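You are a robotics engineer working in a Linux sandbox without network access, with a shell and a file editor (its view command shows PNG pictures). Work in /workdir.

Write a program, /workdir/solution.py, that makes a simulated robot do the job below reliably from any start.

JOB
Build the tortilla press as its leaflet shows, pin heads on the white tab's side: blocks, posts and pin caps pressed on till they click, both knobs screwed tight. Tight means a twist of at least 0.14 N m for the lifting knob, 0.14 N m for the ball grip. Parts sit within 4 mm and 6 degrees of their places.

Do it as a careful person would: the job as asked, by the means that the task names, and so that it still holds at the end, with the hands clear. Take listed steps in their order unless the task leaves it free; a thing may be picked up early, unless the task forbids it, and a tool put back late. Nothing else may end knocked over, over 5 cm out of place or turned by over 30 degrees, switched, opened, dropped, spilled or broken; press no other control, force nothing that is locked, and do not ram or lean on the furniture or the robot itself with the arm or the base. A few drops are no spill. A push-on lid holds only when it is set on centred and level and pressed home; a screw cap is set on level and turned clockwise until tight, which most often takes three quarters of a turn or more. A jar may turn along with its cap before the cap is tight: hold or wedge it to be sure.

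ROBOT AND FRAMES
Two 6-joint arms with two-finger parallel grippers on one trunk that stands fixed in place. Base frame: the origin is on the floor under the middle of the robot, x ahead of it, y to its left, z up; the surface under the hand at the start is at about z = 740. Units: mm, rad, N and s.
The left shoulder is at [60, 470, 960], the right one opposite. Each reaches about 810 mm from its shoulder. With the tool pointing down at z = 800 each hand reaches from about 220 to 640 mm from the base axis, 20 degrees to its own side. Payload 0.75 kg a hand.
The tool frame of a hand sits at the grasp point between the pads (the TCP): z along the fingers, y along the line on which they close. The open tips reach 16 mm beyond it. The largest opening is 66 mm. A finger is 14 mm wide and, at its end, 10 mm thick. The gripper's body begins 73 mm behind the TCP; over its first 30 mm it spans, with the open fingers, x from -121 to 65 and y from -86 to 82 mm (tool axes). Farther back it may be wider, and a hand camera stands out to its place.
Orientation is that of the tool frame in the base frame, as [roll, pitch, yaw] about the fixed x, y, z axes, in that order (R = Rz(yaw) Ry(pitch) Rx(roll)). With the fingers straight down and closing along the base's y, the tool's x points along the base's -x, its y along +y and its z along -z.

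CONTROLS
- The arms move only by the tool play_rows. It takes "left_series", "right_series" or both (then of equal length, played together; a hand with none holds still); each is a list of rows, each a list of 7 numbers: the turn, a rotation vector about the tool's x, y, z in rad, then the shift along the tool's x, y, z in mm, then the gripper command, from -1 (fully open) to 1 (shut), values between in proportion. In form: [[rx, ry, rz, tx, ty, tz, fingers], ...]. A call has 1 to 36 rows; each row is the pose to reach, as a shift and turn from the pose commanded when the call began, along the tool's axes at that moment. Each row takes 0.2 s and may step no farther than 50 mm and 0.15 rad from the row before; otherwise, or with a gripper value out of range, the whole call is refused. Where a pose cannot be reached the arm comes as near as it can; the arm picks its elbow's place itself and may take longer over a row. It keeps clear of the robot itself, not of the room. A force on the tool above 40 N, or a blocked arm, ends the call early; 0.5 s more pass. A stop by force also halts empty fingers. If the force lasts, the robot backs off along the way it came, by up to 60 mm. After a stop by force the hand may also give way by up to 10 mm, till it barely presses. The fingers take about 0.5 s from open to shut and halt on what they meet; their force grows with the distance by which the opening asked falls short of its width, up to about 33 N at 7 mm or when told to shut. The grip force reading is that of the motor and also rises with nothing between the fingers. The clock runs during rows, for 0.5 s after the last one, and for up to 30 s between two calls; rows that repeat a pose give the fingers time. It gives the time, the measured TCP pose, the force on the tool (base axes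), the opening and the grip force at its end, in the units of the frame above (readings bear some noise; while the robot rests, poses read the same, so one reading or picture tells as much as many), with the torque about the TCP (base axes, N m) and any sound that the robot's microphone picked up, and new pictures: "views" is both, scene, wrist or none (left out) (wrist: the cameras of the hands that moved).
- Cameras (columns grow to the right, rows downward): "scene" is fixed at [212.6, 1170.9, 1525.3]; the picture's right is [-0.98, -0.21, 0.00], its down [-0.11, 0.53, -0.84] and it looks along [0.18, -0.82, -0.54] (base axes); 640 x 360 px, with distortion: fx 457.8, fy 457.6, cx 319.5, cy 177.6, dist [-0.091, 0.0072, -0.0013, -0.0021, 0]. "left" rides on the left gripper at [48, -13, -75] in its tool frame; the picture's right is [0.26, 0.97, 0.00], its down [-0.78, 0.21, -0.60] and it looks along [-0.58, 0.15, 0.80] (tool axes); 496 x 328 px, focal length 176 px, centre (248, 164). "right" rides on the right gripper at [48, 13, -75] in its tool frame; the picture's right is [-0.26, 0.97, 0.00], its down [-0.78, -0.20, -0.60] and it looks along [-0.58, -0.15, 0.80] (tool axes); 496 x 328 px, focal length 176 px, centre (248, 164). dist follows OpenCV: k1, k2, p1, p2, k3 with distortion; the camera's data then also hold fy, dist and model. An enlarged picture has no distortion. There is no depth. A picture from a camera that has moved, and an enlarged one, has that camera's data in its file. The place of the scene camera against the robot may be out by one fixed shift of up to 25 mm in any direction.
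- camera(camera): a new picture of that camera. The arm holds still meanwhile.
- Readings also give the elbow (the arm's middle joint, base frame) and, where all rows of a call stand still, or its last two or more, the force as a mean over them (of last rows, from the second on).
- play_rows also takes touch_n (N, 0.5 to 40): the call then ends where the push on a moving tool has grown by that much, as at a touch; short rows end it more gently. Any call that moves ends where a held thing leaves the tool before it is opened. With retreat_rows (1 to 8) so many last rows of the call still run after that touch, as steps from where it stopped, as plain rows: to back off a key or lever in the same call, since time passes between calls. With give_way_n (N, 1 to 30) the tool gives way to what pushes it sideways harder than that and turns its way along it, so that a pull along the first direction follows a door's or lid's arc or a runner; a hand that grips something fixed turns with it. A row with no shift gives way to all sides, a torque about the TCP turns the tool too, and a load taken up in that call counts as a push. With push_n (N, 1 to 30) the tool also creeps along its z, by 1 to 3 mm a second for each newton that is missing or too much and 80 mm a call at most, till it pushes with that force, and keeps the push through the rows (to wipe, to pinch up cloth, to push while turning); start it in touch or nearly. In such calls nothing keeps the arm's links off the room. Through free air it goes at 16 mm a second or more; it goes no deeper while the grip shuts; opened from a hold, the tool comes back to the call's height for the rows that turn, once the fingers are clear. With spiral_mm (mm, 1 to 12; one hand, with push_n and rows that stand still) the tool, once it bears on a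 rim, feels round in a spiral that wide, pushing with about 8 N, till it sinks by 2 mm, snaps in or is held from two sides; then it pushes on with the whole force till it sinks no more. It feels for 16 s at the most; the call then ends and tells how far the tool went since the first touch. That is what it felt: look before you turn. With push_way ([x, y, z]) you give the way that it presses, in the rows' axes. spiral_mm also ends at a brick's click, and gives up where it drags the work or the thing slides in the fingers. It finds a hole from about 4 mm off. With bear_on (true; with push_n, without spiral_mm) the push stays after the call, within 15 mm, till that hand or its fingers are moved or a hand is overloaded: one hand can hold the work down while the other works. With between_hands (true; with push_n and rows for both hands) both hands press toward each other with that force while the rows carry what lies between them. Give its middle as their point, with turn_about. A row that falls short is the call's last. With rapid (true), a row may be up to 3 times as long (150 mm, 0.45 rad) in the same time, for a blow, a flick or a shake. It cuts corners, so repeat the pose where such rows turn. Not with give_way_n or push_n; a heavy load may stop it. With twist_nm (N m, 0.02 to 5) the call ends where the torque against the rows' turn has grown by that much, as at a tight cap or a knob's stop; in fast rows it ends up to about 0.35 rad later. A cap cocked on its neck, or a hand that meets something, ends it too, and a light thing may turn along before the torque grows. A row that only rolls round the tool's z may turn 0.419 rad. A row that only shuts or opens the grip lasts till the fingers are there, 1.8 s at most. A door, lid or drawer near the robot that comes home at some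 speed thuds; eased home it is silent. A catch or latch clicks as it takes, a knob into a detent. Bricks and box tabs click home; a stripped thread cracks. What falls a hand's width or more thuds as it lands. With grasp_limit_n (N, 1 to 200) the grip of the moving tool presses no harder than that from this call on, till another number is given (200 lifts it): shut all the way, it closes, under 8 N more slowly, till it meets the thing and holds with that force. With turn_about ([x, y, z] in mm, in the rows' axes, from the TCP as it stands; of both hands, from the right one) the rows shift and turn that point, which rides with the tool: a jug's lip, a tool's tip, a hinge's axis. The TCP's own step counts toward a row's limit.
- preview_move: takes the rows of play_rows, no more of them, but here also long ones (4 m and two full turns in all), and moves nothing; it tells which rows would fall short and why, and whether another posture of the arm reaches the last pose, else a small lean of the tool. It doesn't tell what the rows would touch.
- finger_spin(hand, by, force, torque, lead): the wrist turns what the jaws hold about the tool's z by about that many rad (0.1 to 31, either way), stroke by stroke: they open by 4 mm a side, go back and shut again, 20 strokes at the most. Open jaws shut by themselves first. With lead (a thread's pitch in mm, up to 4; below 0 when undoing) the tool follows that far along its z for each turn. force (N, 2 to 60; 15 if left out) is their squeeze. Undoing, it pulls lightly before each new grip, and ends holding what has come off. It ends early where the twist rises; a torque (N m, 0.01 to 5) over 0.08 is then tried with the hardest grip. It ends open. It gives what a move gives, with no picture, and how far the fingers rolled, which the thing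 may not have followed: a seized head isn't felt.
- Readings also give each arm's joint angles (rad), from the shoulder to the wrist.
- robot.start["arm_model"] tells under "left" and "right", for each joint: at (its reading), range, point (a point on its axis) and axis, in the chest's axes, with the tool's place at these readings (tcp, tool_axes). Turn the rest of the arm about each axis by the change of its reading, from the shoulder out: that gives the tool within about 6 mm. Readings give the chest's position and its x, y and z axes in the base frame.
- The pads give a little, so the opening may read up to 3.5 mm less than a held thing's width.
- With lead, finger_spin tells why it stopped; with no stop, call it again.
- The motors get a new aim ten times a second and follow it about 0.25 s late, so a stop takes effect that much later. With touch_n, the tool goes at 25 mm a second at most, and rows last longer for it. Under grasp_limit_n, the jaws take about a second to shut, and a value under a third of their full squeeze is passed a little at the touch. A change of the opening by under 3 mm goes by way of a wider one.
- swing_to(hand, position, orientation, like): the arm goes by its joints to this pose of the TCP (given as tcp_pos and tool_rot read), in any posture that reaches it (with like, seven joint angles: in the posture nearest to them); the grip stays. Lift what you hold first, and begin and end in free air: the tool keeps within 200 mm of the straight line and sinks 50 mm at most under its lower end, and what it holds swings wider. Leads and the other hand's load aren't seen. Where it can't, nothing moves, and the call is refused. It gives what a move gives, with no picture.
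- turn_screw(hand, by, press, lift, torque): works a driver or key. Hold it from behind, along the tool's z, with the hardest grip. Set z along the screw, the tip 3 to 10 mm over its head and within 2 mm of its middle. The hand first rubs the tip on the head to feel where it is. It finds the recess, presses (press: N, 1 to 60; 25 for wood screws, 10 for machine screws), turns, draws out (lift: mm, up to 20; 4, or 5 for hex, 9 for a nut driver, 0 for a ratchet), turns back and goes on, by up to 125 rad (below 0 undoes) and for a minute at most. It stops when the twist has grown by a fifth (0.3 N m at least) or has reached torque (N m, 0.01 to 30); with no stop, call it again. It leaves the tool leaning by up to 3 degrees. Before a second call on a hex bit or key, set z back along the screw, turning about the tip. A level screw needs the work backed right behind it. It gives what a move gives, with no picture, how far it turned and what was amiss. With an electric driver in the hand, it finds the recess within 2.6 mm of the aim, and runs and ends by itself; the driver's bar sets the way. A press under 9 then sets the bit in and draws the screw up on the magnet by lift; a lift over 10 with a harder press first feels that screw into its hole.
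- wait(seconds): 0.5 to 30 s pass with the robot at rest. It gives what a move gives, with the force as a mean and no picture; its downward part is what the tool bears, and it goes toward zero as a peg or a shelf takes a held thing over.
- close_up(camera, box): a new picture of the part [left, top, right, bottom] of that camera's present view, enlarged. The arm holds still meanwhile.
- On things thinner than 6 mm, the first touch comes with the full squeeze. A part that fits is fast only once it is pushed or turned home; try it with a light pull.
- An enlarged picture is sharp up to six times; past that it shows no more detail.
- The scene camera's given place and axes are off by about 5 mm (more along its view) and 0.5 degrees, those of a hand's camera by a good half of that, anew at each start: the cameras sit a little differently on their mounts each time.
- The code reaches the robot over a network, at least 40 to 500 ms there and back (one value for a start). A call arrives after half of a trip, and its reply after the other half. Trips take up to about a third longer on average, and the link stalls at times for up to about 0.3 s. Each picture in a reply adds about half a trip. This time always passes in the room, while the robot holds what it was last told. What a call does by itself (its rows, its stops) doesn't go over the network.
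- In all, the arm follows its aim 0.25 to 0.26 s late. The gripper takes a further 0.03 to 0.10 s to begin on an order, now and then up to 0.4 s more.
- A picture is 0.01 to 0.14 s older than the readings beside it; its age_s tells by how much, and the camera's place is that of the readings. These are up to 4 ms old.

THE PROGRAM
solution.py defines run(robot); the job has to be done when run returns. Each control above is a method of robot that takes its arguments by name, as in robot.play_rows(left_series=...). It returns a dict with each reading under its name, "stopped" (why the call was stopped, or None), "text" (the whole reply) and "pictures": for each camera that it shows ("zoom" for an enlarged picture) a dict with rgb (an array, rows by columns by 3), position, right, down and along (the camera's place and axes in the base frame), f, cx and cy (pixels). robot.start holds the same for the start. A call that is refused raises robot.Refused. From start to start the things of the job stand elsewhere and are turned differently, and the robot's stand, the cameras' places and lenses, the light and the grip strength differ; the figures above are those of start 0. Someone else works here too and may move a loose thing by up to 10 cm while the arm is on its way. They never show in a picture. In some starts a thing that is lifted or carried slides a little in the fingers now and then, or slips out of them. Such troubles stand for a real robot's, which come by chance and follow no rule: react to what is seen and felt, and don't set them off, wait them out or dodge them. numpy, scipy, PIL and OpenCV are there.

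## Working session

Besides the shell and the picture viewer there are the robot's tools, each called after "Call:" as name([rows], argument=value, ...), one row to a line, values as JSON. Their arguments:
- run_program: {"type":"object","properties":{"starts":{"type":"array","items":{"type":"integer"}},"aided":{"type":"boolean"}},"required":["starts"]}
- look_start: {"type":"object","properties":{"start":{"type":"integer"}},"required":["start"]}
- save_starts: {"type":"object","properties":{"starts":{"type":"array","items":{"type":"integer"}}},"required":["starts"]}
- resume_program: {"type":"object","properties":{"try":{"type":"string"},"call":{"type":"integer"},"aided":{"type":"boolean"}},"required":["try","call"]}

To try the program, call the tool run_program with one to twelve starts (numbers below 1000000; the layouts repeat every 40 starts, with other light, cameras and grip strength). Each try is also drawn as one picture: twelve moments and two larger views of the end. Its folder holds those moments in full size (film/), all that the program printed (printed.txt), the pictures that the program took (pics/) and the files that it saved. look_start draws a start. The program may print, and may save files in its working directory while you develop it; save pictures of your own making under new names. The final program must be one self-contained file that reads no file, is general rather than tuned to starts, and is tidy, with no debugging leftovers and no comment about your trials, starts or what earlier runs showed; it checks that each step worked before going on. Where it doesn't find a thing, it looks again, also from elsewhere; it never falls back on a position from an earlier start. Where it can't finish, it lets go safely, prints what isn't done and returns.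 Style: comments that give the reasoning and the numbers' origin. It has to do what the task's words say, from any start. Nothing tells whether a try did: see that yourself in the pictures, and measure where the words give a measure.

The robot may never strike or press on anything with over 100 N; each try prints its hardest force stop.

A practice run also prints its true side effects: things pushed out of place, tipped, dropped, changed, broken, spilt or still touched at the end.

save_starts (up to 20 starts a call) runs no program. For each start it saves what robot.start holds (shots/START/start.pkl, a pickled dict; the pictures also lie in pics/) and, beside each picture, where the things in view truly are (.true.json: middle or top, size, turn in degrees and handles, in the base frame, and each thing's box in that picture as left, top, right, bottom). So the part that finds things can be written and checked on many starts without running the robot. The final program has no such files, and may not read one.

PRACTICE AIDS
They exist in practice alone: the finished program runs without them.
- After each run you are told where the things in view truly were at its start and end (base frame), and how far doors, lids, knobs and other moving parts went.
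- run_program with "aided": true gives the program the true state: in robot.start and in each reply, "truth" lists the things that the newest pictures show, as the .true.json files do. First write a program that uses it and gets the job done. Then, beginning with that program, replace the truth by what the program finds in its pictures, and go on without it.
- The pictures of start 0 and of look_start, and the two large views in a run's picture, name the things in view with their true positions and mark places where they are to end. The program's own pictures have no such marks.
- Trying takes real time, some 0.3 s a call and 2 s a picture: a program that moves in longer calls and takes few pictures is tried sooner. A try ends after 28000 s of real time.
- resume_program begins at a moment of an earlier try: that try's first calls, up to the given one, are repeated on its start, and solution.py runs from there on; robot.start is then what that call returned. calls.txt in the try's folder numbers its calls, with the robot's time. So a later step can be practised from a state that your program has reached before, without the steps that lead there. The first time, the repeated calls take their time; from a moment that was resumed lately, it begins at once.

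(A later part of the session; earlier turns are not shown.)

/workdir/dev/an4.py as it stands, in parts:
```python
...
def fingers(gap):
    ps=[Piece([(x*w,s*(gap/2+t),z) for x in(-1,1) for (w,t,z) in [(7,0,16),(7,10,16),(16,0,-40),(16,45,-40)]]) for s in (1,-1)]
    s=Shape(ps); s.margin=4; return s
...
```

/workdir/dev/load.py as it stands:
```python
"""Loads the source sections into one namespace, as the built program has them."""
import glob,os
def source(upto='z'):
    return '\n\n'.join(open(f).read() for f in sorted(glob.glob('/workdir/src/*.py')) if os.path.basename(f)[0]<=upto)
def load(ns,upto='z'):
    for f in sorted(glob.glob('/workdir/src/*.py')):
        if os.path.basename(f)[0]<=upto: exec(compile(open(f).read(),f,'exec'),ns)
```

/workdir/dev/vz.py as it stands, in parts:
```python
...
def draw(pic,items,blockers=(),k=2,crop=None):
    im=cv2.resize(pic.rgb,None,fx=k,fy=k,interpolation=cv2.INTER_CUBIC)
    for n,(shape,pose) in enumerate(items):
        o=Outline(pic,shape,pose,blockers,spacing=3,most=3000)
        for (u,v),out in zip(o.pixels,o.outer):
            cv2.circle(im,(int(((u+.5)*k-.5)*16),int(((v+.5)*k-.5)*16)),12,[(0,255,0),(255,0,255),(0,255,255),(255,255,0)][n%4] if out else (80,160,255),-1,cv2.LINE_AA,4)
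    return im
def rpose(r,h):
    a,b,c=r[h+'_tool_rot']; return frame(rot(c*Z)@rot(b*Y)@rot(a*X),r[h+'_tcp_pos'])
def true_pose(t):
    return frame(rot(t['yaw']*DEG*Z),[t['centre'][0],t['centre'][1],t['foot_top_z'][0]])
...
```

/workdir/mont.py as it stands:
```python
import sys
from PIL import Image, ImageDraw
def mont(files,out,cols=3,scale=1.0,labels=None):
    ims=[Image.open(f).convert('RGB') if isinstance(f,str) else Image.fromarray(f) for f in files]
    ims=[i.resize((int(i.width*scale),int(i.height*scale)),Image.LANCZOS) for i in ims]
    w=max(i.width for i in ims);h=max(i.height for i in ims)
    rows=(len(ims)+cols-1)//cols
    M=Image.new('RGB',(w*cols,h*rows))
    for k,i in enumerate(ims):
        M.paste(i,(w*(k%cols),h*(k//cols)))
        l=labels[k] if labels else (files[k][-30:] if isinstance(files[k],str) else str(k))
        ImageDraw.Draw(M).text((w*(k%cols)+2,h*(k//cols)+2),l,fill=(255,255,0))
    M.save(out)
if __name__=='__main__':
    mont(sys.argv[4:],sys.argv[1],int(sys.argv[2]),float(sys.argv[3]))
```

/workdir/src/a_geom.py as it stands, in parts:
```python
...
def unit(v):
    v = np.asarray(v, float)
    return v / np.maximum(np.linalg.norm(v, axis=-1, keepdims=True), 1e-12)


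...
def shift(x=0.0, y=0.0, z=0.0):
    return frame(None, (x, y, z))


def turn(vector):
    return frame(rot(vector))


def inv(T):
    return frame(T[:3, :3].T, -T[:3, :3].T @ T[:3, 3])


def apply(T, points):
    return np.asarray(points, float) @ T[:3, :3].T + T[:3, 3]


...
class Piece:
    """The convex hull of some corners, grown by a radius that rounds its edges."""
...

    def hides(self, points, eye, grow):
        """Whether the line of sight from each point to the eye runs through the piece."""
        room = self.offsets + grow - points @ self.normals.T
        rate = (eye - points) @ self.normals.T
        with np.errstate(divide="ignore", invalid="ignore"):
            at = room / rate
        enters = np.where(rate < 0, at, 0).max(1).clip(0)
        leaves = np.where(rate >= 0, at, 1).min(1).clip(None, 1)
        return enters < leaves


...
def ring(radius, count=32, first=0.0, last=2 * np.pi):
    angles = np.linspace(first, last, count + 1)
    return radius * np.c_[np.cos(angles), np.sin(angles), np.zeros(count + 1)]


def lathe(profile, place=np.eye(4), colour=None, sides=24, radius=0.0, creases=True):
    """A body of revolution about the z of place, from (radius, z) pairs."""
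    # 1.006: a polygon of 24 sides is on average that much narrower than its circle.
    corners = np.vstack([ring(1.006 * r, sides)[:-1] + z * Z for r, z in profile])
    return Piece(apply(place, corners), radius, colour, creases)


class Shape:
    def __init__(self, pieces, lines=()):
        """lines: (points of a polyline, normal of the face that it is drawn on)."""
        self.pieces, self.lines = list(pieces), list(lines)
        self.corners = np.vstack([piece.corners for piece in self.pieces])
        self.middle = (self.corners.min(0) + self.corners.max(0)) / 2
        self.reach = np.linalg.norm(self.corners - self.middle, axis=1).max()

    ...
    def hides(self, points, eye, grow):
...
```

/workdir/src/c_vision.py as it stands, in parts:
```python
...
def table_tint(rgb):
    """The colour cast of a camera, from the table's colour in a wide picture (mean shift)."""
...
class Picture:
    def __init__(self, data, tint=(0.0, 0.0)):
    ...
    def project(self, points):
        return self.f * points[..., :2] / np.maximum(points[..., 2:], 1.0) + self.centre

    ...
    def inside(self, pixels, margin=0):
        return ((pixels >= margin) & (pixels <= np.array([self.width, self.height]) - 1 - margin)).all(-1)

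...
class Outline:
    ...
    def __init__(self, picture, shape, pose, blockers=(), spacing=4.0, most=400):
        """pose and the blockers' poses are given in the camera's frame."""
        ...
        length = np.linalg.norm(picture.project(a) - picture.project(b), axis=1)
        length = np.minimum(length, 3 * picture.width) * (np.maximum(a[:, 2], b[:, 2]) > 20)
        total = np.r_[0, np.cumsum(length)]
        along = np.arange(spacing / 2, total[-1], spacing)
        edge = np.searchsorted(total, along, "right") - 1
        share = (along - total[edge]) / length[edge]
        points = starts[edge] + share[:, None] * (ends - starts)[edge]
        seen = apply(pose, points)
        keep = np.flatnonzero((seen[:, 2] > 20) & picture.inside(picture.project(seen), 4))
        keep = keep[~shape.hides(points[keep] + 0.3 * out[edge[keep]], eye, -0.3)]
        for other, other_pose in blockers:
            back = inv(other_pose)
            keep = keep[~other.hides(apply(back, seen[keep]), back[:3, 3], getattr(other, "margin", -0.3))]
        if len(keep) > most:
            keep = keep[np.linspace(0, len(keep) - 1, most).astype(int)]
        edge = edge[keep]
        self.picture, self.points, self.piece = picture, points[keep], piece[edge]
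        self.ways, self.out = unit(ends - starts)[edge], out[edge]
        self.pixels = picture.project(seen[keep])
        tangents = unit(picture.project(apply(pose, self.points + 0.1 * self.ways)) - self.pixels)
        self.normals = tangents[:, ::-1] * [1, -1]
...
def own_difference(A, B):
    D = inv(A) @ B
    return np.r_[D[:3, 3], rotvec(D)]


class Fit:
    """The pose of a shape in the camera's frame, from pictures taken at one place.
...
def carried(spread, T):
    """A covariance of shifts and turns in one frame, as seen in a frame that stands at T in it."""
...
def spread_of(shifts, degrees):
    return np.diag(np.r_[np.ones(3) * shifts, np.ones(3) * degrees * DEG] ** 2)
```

View /workdir/v/a.png

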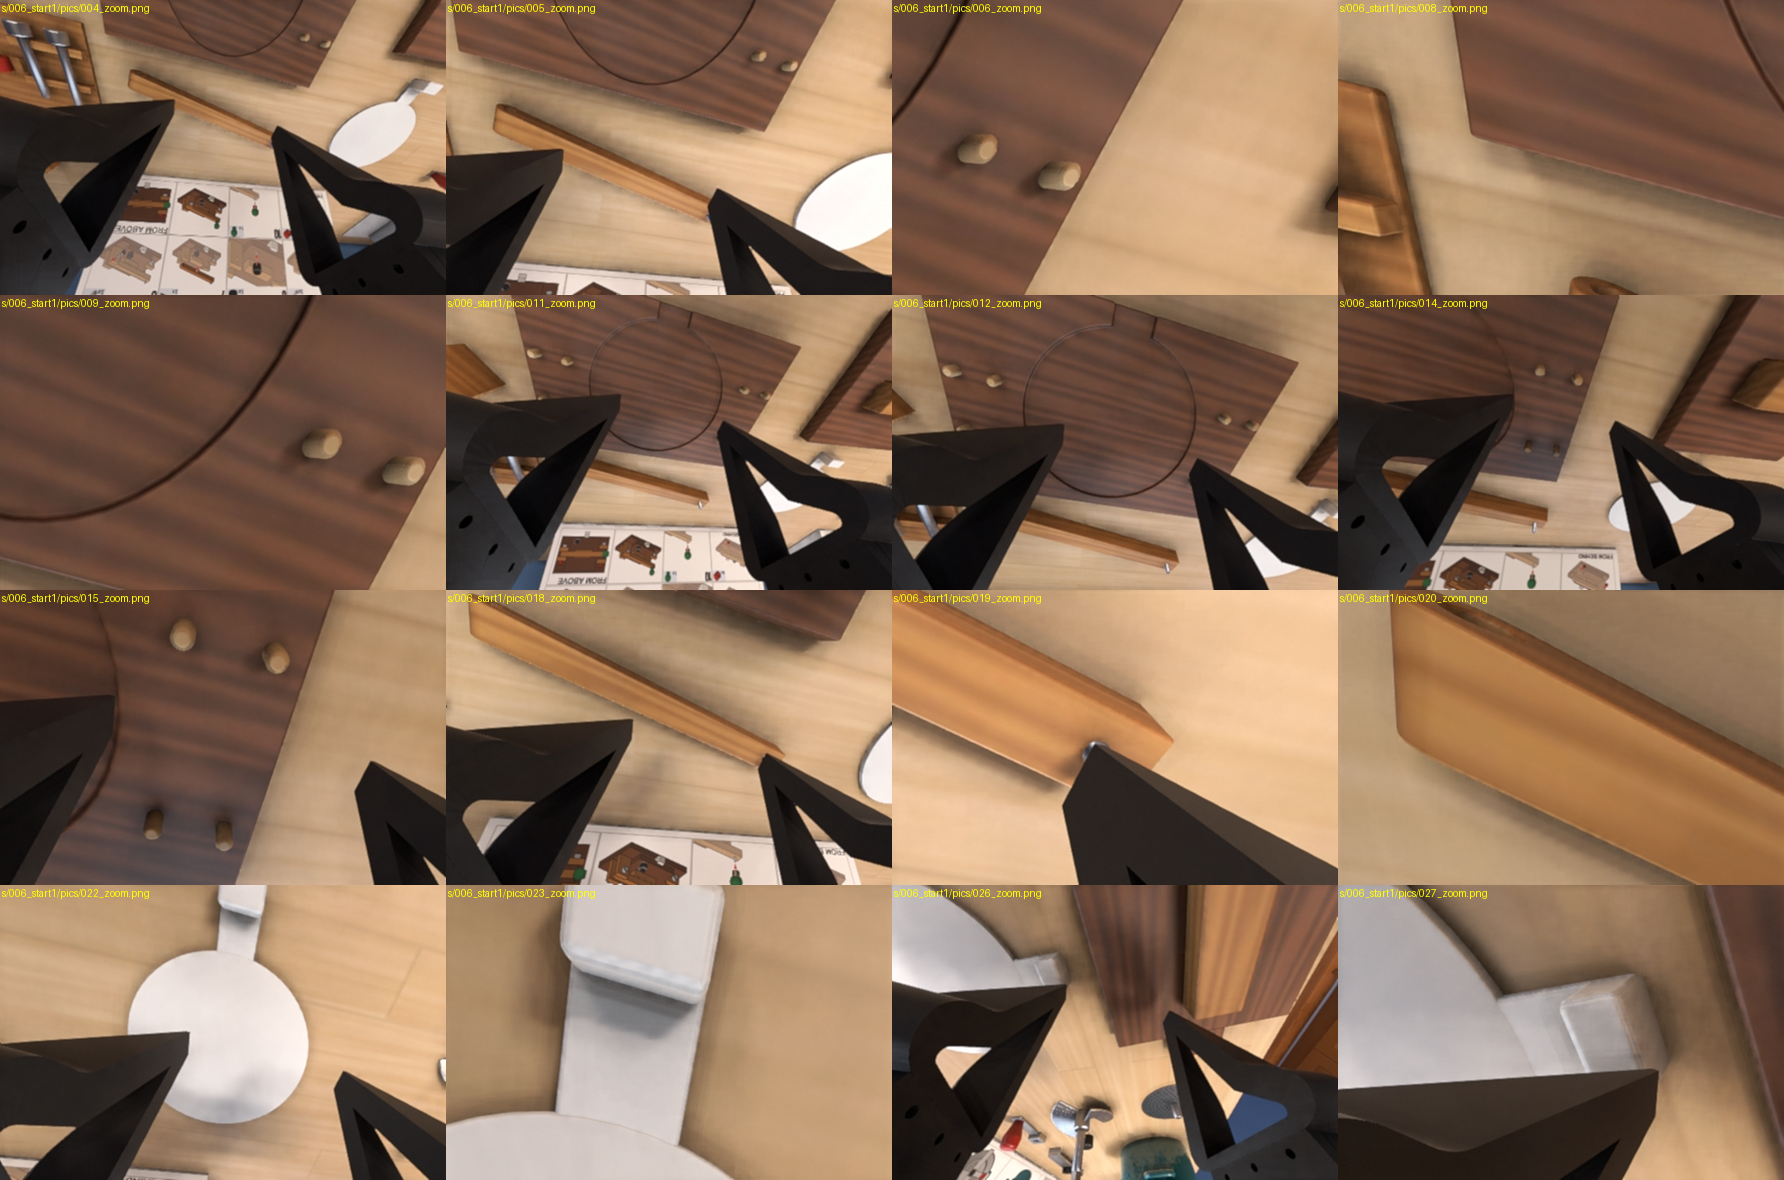

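View /workdir/v/b.png

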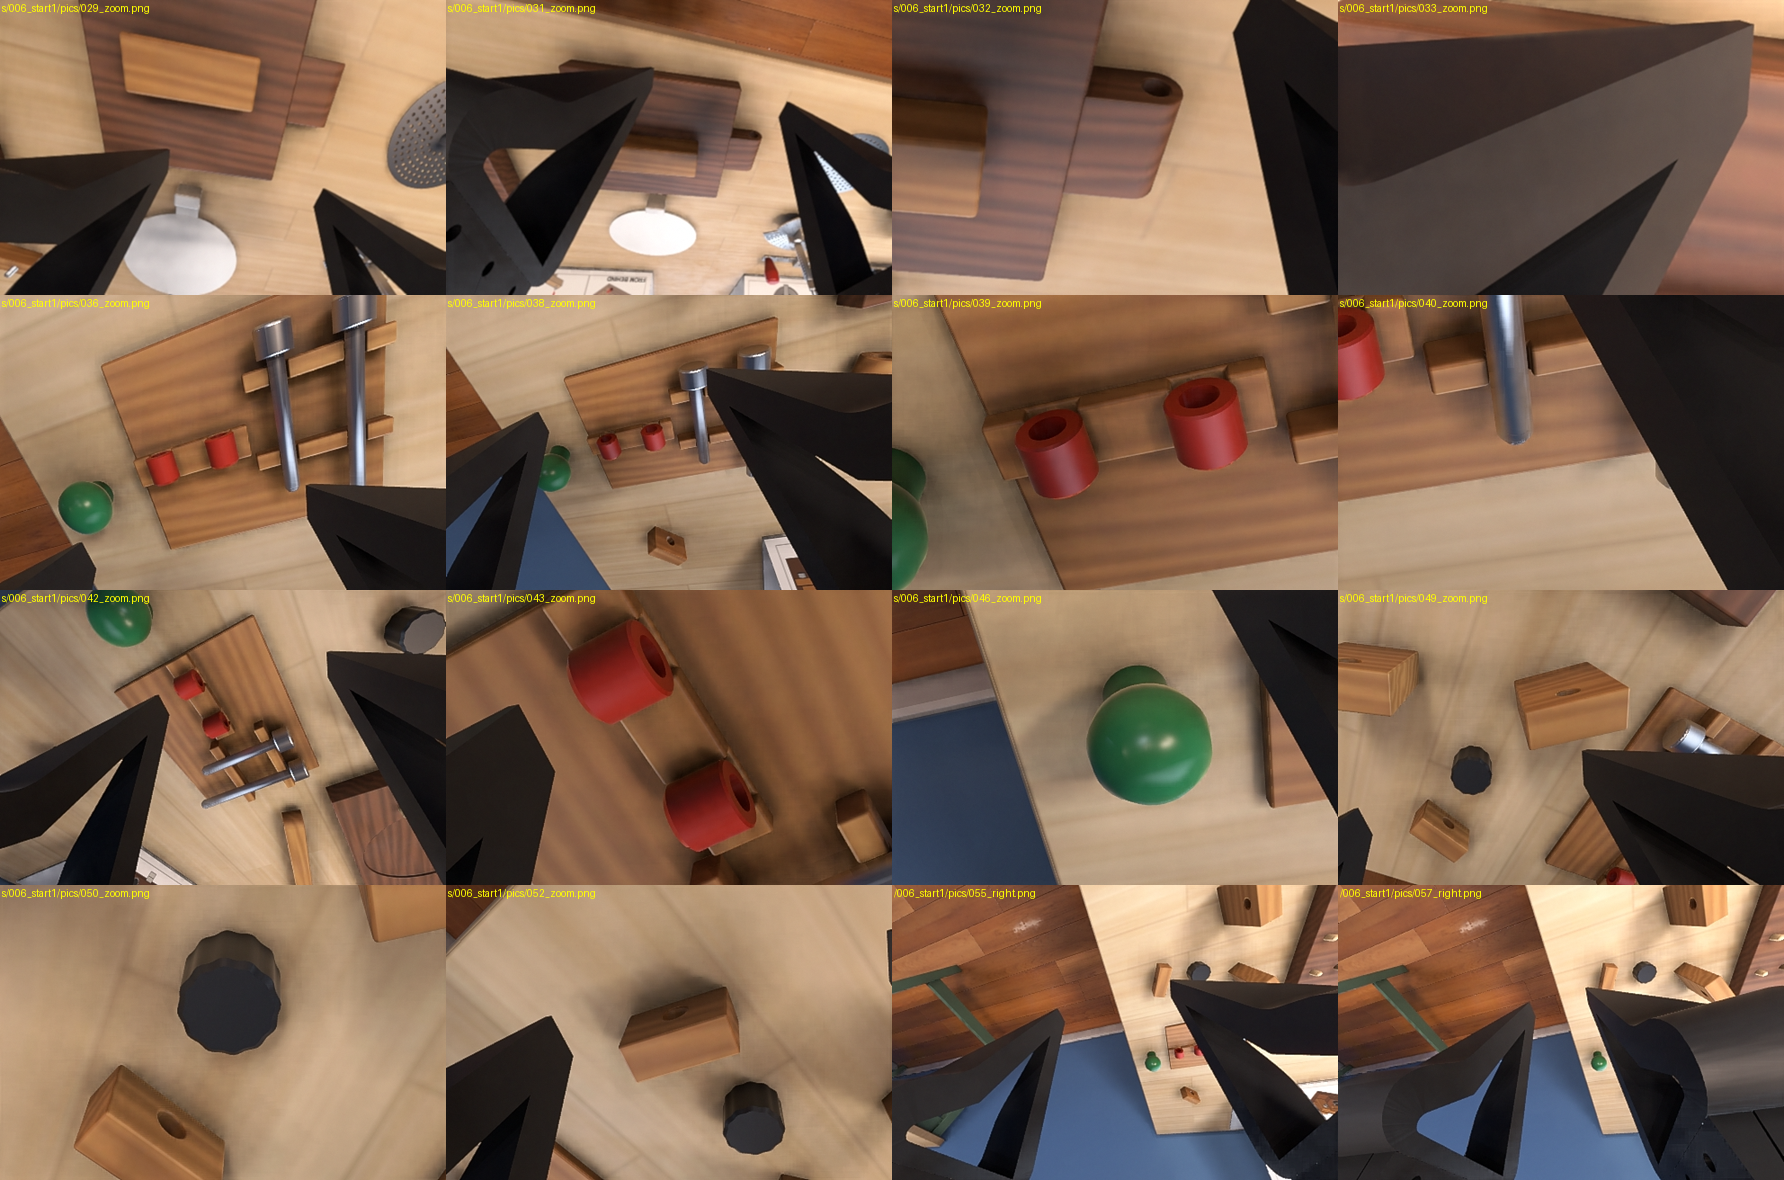

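View /workdir/v/c.png

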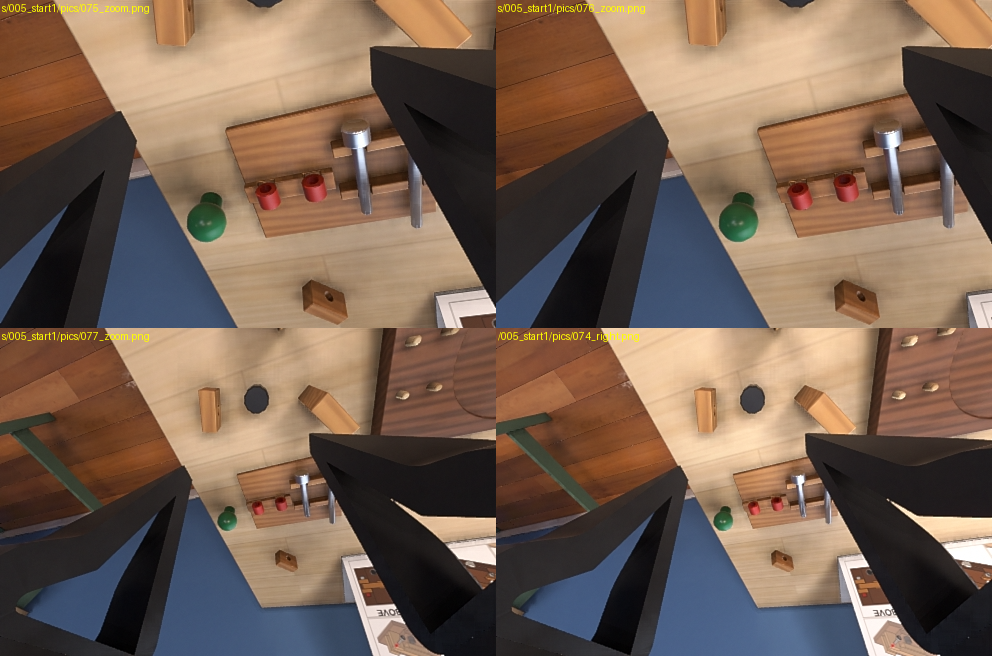

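```bash
cd /workdir; python3 mont.py v/c.png 3 1.0 runs/004_start1/pics/*zoom.png
```

```text
(no output)
```

View /workdir/v/c.png

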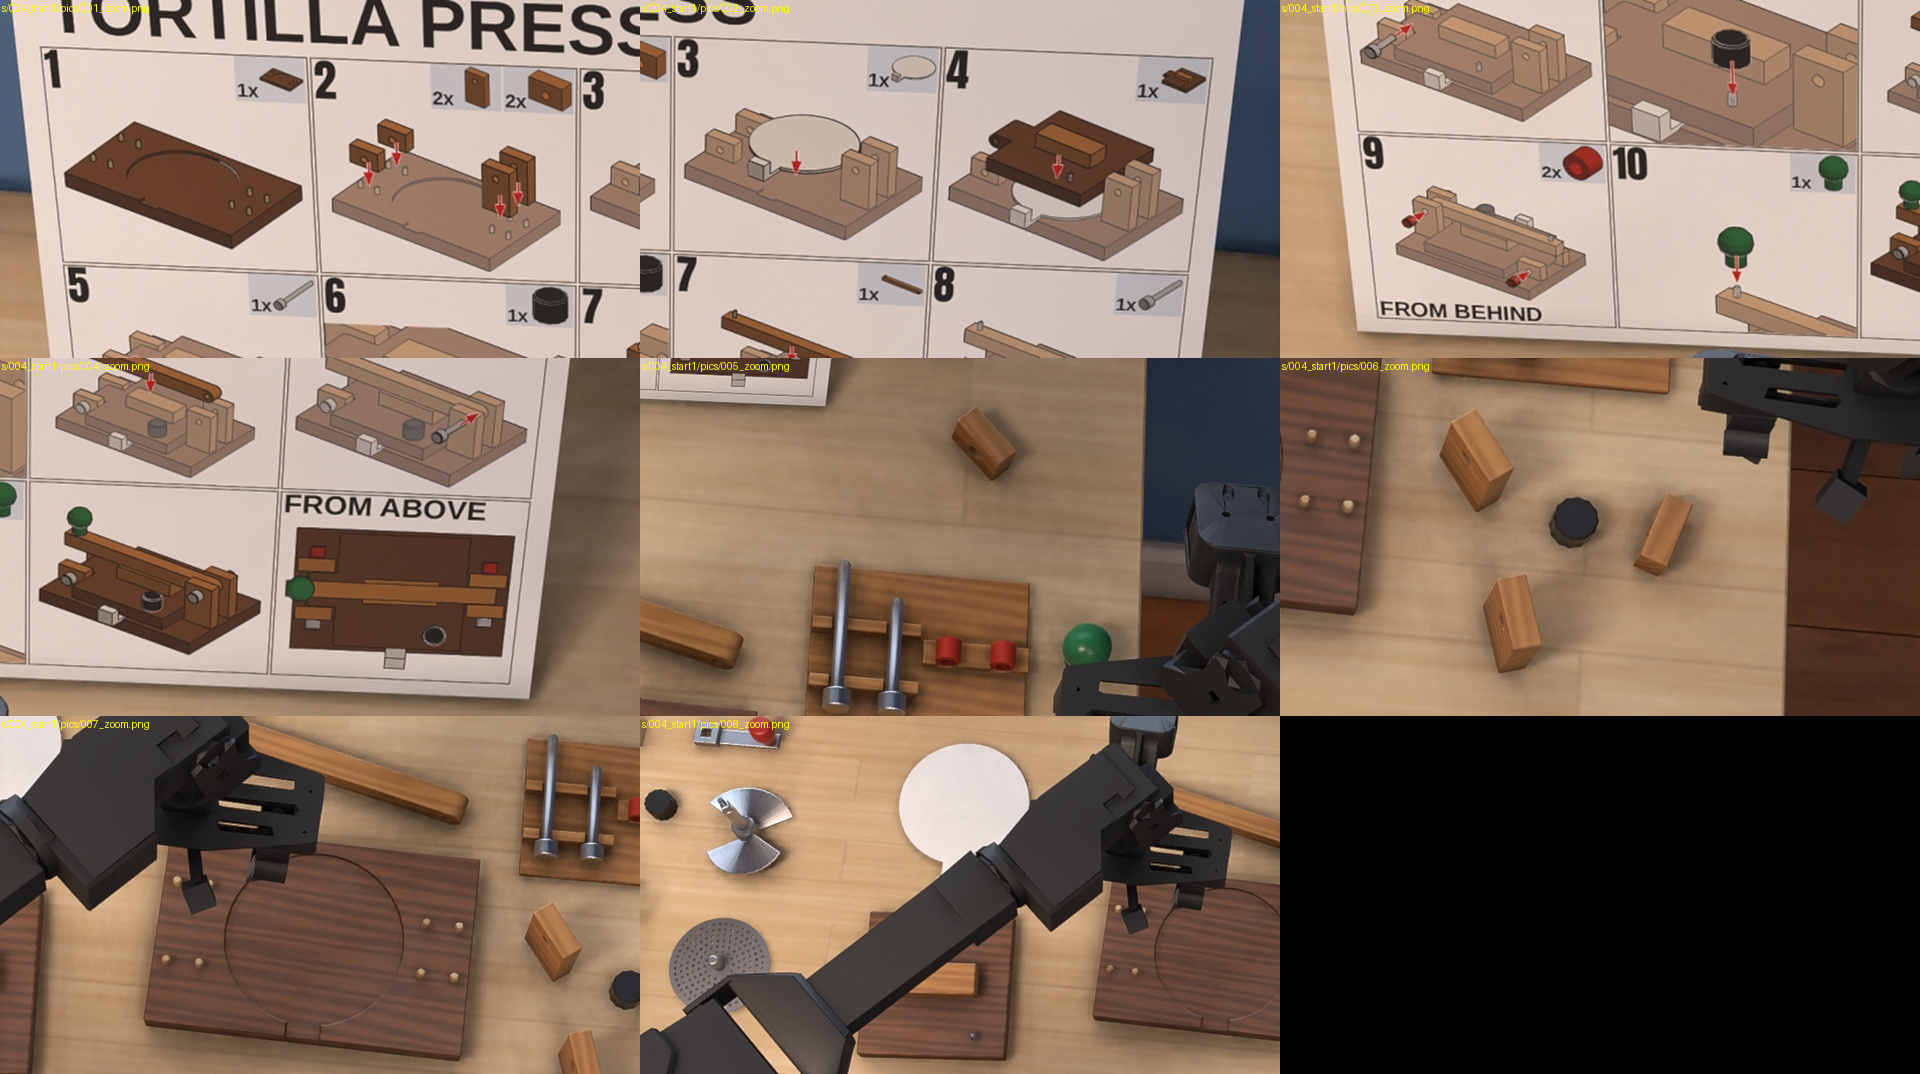

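```bash
cd /workdir; cat > dev/shp.py <<'E'
from vz import *
from an4 import fingers
ACROSS=turn(-np.pi/2*X)   # z along +y
def hole(r,x,z,half):
    return [(apply(shift(x,s*half,z)@ACROSS,ring(r,16)),s*Y) for s in (1,-1)]
def block(H=26,hz=12,hr=4.5,r=1.,L=20,W=8): return Shape([box((-L,L),(-W,W),(0,H),r,'oak')],hole(hr,0,hz,W))
def disc(R=64,t=3,nw=11,tw=11,ta=-96,tb=-80,H=22,r=1.5):
    return Shape([lathe([(R,0),(R,t)],colour='white',sides=48),box((-nw,nw),(ta+1,-60),(0,t),0,'white'),box((-tw,tw),(ta,tb),(0,H),r,'white')])
def plate(L=70,W=70,H=20,bl=40,bw=14,bh=38,bx=0,tw=21,tx=-92,tz=10,tr=8,hr=4.5,sx=45,sy=-50,sr=3,sh=30,r=1.):
    pr=apply(shift(tx,0,tz)@ACROSS,ring(tr,8,0.5*np.pi,1.5*np.pi)); pr=np.vstack([pr,[[-L+1,0,tz-tr],[-L+1,0,tz+tr]]])
    return Shape([box((-L,L),(-W,W),(0,H),r,'dark'),box((bx-bl,bx+bl),(-bw,bw),(H-2,bh),r,'oak'),Piece(np.vstack([pr+tw*Y,pr-tw*Y]),0,'dark'),lathe([(sr,H-1),(sr,sh)],shift(sx,sy),'steel',12,creases=False)],hole(hr,tx,tz,tw))
def lever(L=112.5,W=10,H=20,hr=4.5,sx=-102.5,sr=3,sh=32,r=1.,hx=102.5):
    pr=apply(shift(L-H/2,0,H/2)@ACROSS,ring(H/2-r,8,-0.5*np.pi,0.5*np.pi)); pr=np.vstack([pr,[[-L+r,0,r],[-L+r,0,H-r]]])
    return Shape([Piece(np.vstack([pr+(W-r)*Y,pr-(W-r)*Y]),r,'oak'),lathe([(sr,H-1),(sr,sh)],shift(sx,0),'steel',12,creases=False)],hole(hr,hx,H/2,W))
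def pin(L=86,R=8.5,h=12,r=4,tl=3,tr=2.8): return Shape([lathe([(R-.5,-h),(R,-h+.5),(R,-.5),(R-.5,0)],colour='steel',creases=False),lathe([(r,-1),(r,L-tl),(tr,L)],colour='steel',sides=16,creases=False)])
def cap(R=8,H=15,hr=4.2): return Shape([lathe([(R,0),(R,H)],colour='red')],[(ring(hr,16),-Z)])
def knob(R=12.2,H=20): return Shape([lathe([(R,0),(R,H)],colour='black')])
def ball(R=15,zc=24,nr=8,Rz=15): 
    return Shape([lathe([(R*np.sin(a),zc-Rz*np.cos(a)) for a in np.linspace(0.4,np.pi-0.01,12)],colour='green',creases=False),lathe([(nr,0),(nr,14)],colour='green')])
def items(run,names):
    L=pickle.load(open(run+'/log.pkl','rb')); out=[]; r=L['start']
    for i,l in enumerate(L['log']):
        if 'clock' in l['r']: r=l['r']
        w=l['what'].split()
        if w[0]=='zoom' and w[2] in names:
            out.append((Picture(l['r']['pictures']['zoom'],table_tint(L['start']['pictures'][w[1]]['rgb'])),rpose(r,w[1]),r[w[1]+'_finger_gap']))
    T={}
    for l in [dict(r=L['start'])]+L['log']:
        for t in l['r'].get('truth',[]): T[t['name'],tuple(t['centre'])]=t
    return out,list(T.values())
def collect(S,W,its):
    data=[]
    for pic,tool,gap in its:
        g=inv(pic.read)@W; sp=carried(spread_of(5,4),inv(tool)@W); bl=[(fingers(gap),inv(pic.read)@tool)]
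        f=Fit([pic],S,g,sp,bl); f=Fit([pic],S,g,sp,bl,start=f.pose,slide=False)
        data.append([[pic],f.pose,sp,bl]); print(round(f.support,2),end=' ')
    print(); return data
if __name__=='__main__':
    run='runs/006_start1'; ims=[]
    its,T=items(run,['plate','plate2','tongue'])
    for t in T: print({k:v for k,v in t.items() if k not in('box',)})
    g=lambda n,i=0:true_pose([t for t in T if t['name']==n][i])
    d=collect(plate(),g('top plate')@shift(15),its); ims+=[draw(x[0][0],[(plate(),x[1])],x[3]) for x in d]
    its,_=items(run,['disc','tab','disc2']); d=collect(disc(),g('pressing disc')@shift(0,16),its); ims+=[draw(x[0][0],[(disc(),x[1])],x[3]) for x in d]
    its,_=items(run,['lever','leverL']); d=collect(lever(),g('press lever'),its); ims+=[draw(x[0][0],[(lever(),x[1])],x[3]) for x in d]
    mont(ims,'v/a.png',3,0.65)
E
python3 dev/shp.py
```

```text
{'name': 'press base', 'centre': [401.0, 105.0, 756.0], 'size': [230.0, 150.0, 32.0], 'yaw': -91.0, 'tilt': 0, 'foot_top_z': [740.0, 772.0]}
{'name': 'pressing disc', 'centre': [520.0, 375.0, 751.0], 'size': [128.0, 160.0, 22.0], 'yaw': -91.0, 'tilt': 0, 'foot_top_z': [740.0, 762.0]}
{'name': 'top plate', 'centre': [347.0, 388.0, 759.0], 'size': [170.0, 140.0, 38.0], 'yaw': -86.0, 'tilt': 0, 'foot_top_z': [740.0, 778.0]}
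{'name': 'press lever', 'centre': [541.0, 111.0, 756.0], 'size': [225.0, 20.0, 32.0], 'yaw': -104.0, 'tilt': 0, 'foot_top_z': [740.0, 772.0]}
{'name': 'long pin', 'centre': [529.0, -60.0, 758.0], 'size': [17.0, 17.0, 98.0], 'yaw': 90.0, 'tilt': 90, 'foot_top_z': [748.0, 768.0]}
{'name': 'short pin', 'centre': [518.0, -94.0, 758.0], 'size': [17.0, 17.0, 76.0], 'yaw': 90.0, 'tilt': 90, 'foot_top_z': [748.0, 768.0]}
{'name': 'hinge block', 'centre': [669.0, -144.0, 753.0], 'size': [40.0, 16.0, 26.0], 'yaw': -136.0, 'tilt': 0, 'foot_top_z': [740.0, 766.0]}
{'name': 'hinge block', 'centre': [383.0, -176.0, 753.0], 'size': [40.0, 16.0, 26.0], 'yaw': -19.0, 'tilt': 0, 'foot_top_z': [740.0, 766.0]}
{'name': 'lever post', 'centre': [411.0, -67.0, 773.0], 'size': [40.0, 16.0, 65.0], 'yaw': 36.0, 'tilt': 0, 'foot_top_z': [740.0, 805.0]}
{'name': 'lever post', 'centre': [320.0, -92.0, 773.0], 'size': [40.0, 16.0, 65.0], 'yaw': 16.0, 'tilt': 0, 'foot_top_z': [740.0, 805.0]}
{'name': 'pin cap', 'centre': [525.0, -127.0, 757.0], 'size': [16.0, 16.0, 15.0], 'yaw': 90.0, 'tilt': 90, 'foot_top_z': [749.0, 765.0]}
{'name': 'pin cap', 'centre': [525.0, -161.0, 757.0], 'size': [16.0, 16.0, 15.0], 'yaw': 90.0, 'tilt': 90, 'foot_top_z': [749.0, 765.0]}
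{'name': 'lifting knob', 'centre': [387.0, -126.0, 750.0], 'size': [25.0, 25.0, 20.0], 'yaw': 28.0, 'tilt': 0, 'foot_top_z': [740.0, 760.0]}
{'name': 'ball grip', 'centre': [532.0, -211.0, 759.0], 'size': [30.0, 30.0, 39.0], 'yaw': -7.0, 'tilt': 0, 'foot_top_z': [740.0, 779.0]}
{'name': 'pin rest', 'centre': [525.0, -110.0, 748.0], 'size': [136.0, 110.0, 17.0], 'yaw': -90.0, 'tilt': 0, 'foot_top_z': [740.0, 757.0]}
{'name': 'tortilla press leaflet', 'centre': [776.0, 173.0, 873.0], 'size': [420.0, 193.0, 265.0], 'yaw': -87.0, 'tilt': 0, 'foot_top_z': [740.0, 1005.0]}
{'name': 'mill paddle', 'centre': [485.0, 580.0, 786.0], 'size': [90.0, 90.0, 92.0], 'yaw': 120.0, 'tilt': 0, 'foot_top_z': [740.0, 832.0]}
{'name': 'mill crank', 'centre': [585.0, 609.0, 760.0], 'size': [86.0, 25.0, 40.0], 'yaw': -90.0, 'tilt': 0, 'foot_top_z': [740.0, 780.0]}
{'name': 'sieve disc', 'centre': [350.0, 585.0, 751.0], 'size': [96.0, 96.0, 22.0], 'yaw': 90.0, 'tilt': 0, 'foot_top_z': [740.0, 762.0]}
0.69 0.65 0.55 
0.86 0.68 0.53 0.62 
0.92 0.77 
```

View /workdir/v/a.png

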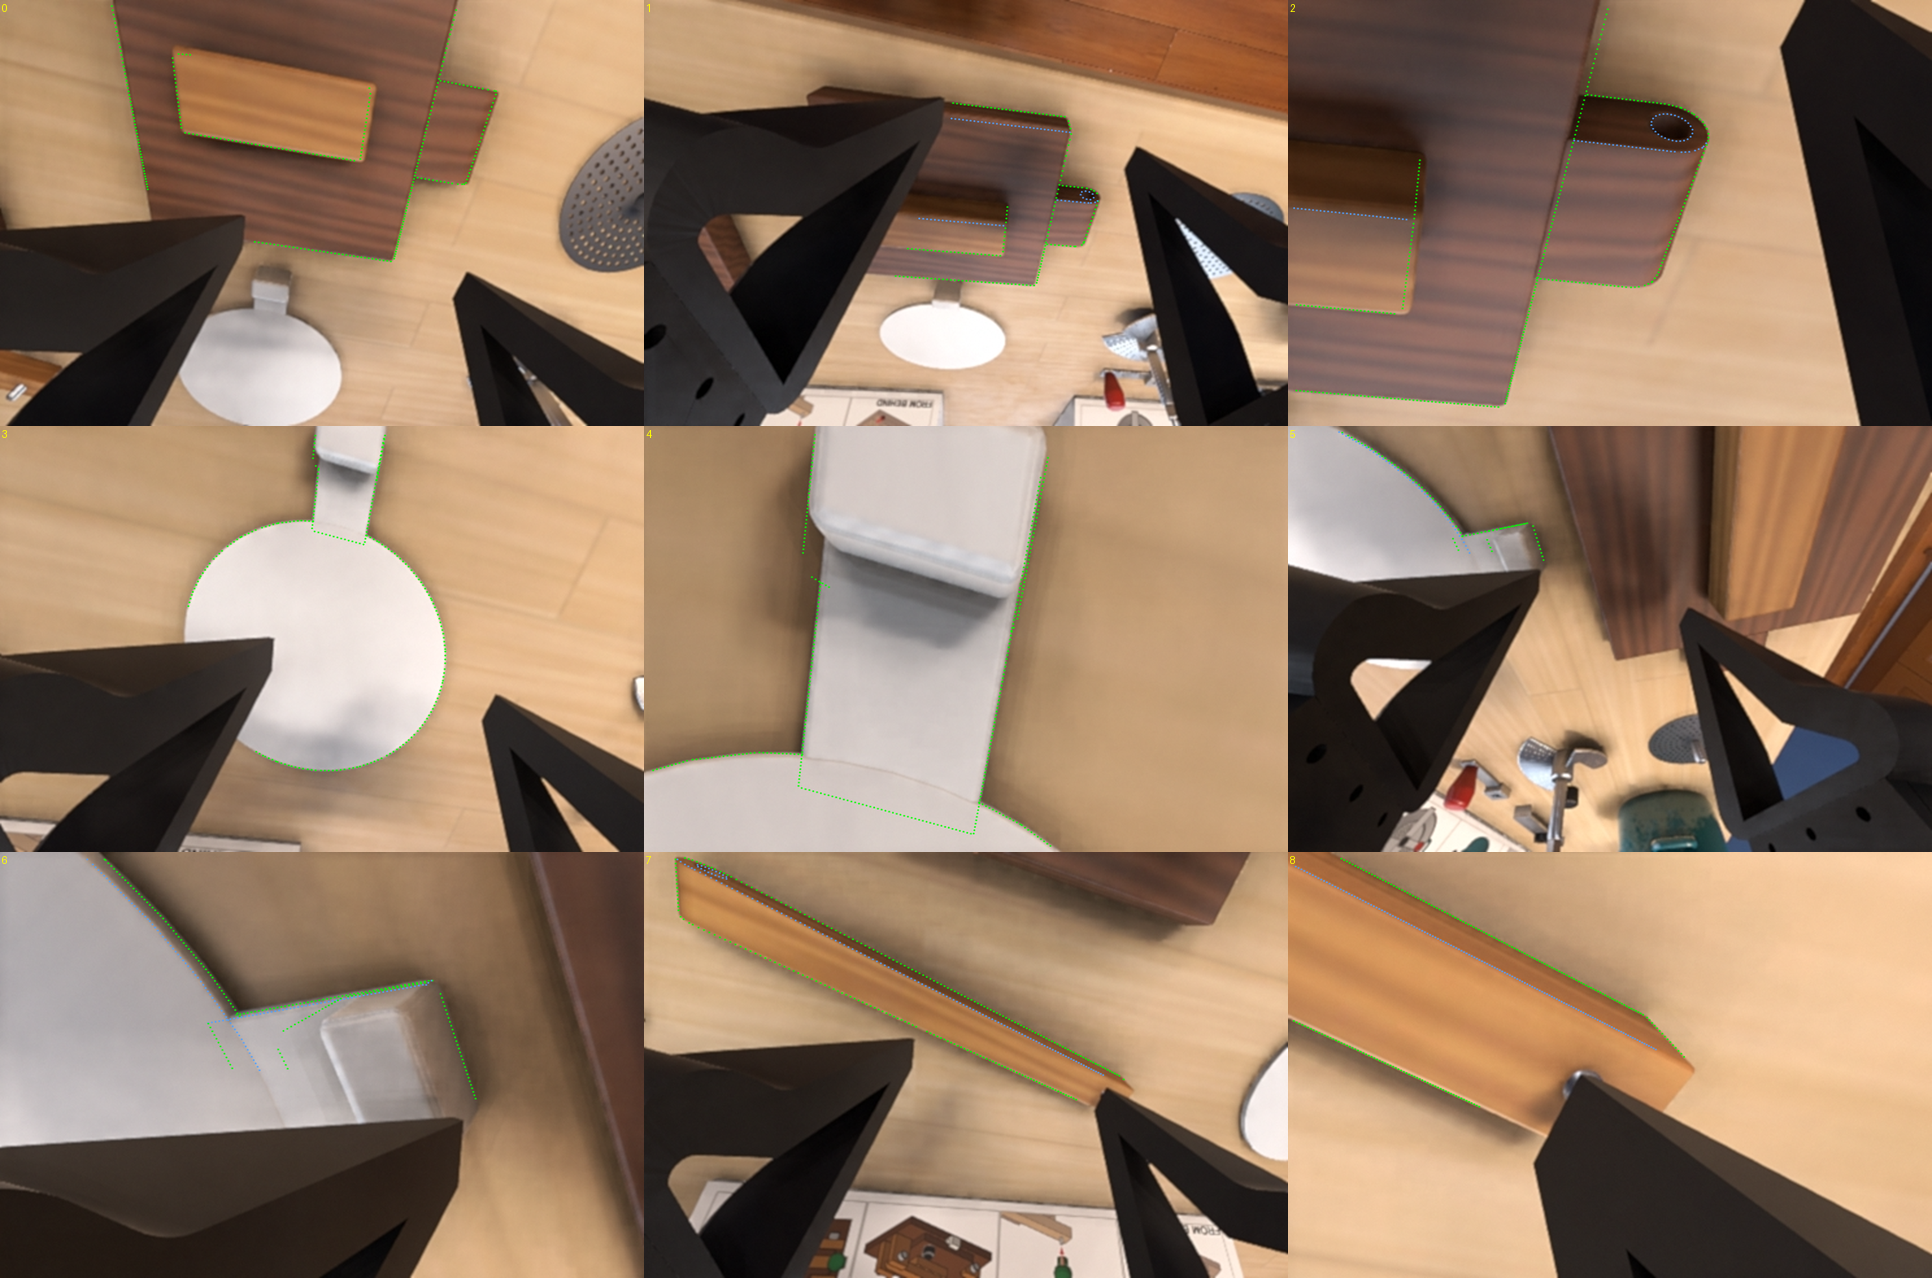

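```bash
cd /workdir; python3 - <<'E'
import re
s=open('src/a_geom.py').read()
s=s.replace('''    def __init__(self, pieces, lines=()):
        """lines: (points of a polyline, normal of the face that it is drawn on)."""
        self.pieces, self.lines = list(pieces), list(lines)
''','''    def __init__(self, pieces, lines=(), margin=-0.3, true_from=-np.inf):
        """lines: (points of a polyline, normal of the face that it is drawn on).
        margin: how far round itself it spoils the edges of things behind it.
        true_from: the z from which on its edges are those of the real thing."""
        self.pieces, self.lines, self.margin, self.true_from = list(pieces), list(lines), margin, true_from
''')
s=s.replace('''    def hides(self, points, eye, grow):
        hidden = np.zeros(len(points), bool)
        ways = unit(points - eye)
        for piece in self.pieces:
            near = np.linalg.norm(np.cross(ways, piece.middle - eye), axis=1) < piece.reach + grow + 1
            near &= ~hidden
            if near.any():
                hidden[near] = piece.hides(points[near], eye, grow)
        return hidden
''','''    def hides(self, points, eye, owners=-1):
        """Which points the shape hides from an eye. No piece hides the points that it owns."""
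        hidden = np.zeros(len(points), bool)
        ways = unit(points - eye)
        for index, piece in enumerate(self.pieces):
            near = np.linalg.norm(np.cross(ways, piece.middle - eye), axis=1) < piece.reach + self.margin + 1
            near &= ~hidden & (owners != index)
            if near.any():
                hidden[near] = piece.hides(points[near], eye, self.margin)
        return hidden
''')
open('src/a_geom.py','w').write(s)
s=open('src/c_vision.py').read()
s=s.replace('''        keep = np.flatnonzero((seen[:, 2] > 20) & picture.inside(picture.project(seen), 4))
        keep = keep[~shape.hides(points[keep] + 0.3 * out[edge[keep]], eye, -0.3)]
''','''        keep = np.flatnonzero((seen[:, 2] > 20) & picture.inside(picture.project(seen), 4)
                              & (points[:, 2] > shape.true_from))
        keep = keep[~shape.hides(points[keep], eye, piece[edge[keep]])]
''')
s=s.replace('''back[:3, 3], getattr(other, "margin", -0.3))]''','''back[:3, 3])]''')
open('src/c_vision.py','w').write(s)
E
cat > dev/an10.py <<'E'
from vz import *
def fing(gap,xa=8,xb=-1.5,t=1.5,xc=15,xd=-13,yi=3.5,yo=19,zr=-20,xe=15,xf=-13,g0=0):
    gap=gap+g0
    ps=[Piece([(xa,s*gap/2,16),(xb,s*gap/2,16),(xa,s*(gap/2+t),16),(xb,s*(gap/2+t),16),(xc,s*(gap/2+yi),zr),(xd,s*(gap/2+yi),zr),(xe,s*(gap/2+yo),zr),(xf,s*(gap/2+yo),zr)],colour='black',creases=False) for s in (1,-1)]
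    return Shape(ps,true_from=-8)
if __name__=='__main__':
  L=pickle.load(open(glob.glob('runs/010*')[0]+'/log.pkl','rb'))
  zs=[(l,L['log'][i-1]['r']) for i,l in enumerate(L['log']) if l['what'].startswith('zoom')]
  ims=[]
  D=[]
  for i in (0,1,2,4,5,6):
    l,r=zs[i]; h=l['what'].split()[1]; pic=Picture(l['r']['pictures']['zoom'],table_tint(L['start']['pictures'][h]['rgb']))
    g=inv(pic.read)@rpose(r,h); gap=r[h+'_finger_gap']
    f=Fit([pic],fing(gap),g,spread_of(4,.3)); print(gap,own_difference(g,f.pose),f.support)
    ims.append(draw(pic,[(fing(gap),f.pose)],k=1)); D.append((pic,gap,f.pose))
  mont(ims,'v/a.png',3,1.3)
E
python3 dev/an10.py
```

```text
66.1 [-0.39  1.8   1.93  0.    0.    0.  ] 0.7924713626110134
43.1 [-0.43  1.95  1.84  0.    0.    0.  ] 0.7952822505327357
20.0 [-0.48  1.81  2.3  -0.    0.    0.  ] 0.7992154881295264
66.3 [ 4.9   0.68 -3.07 -0.    0.01 -0.  ] 0.6033001670200625
42.8 [ 5.22  0.8  -4.16 -0.    0.01 -0.  ] 0.6684549434033427
20.0 [ 4.71  0.69 -2.89  0.    0.01 -0.  ] 0.6988040654991878
```

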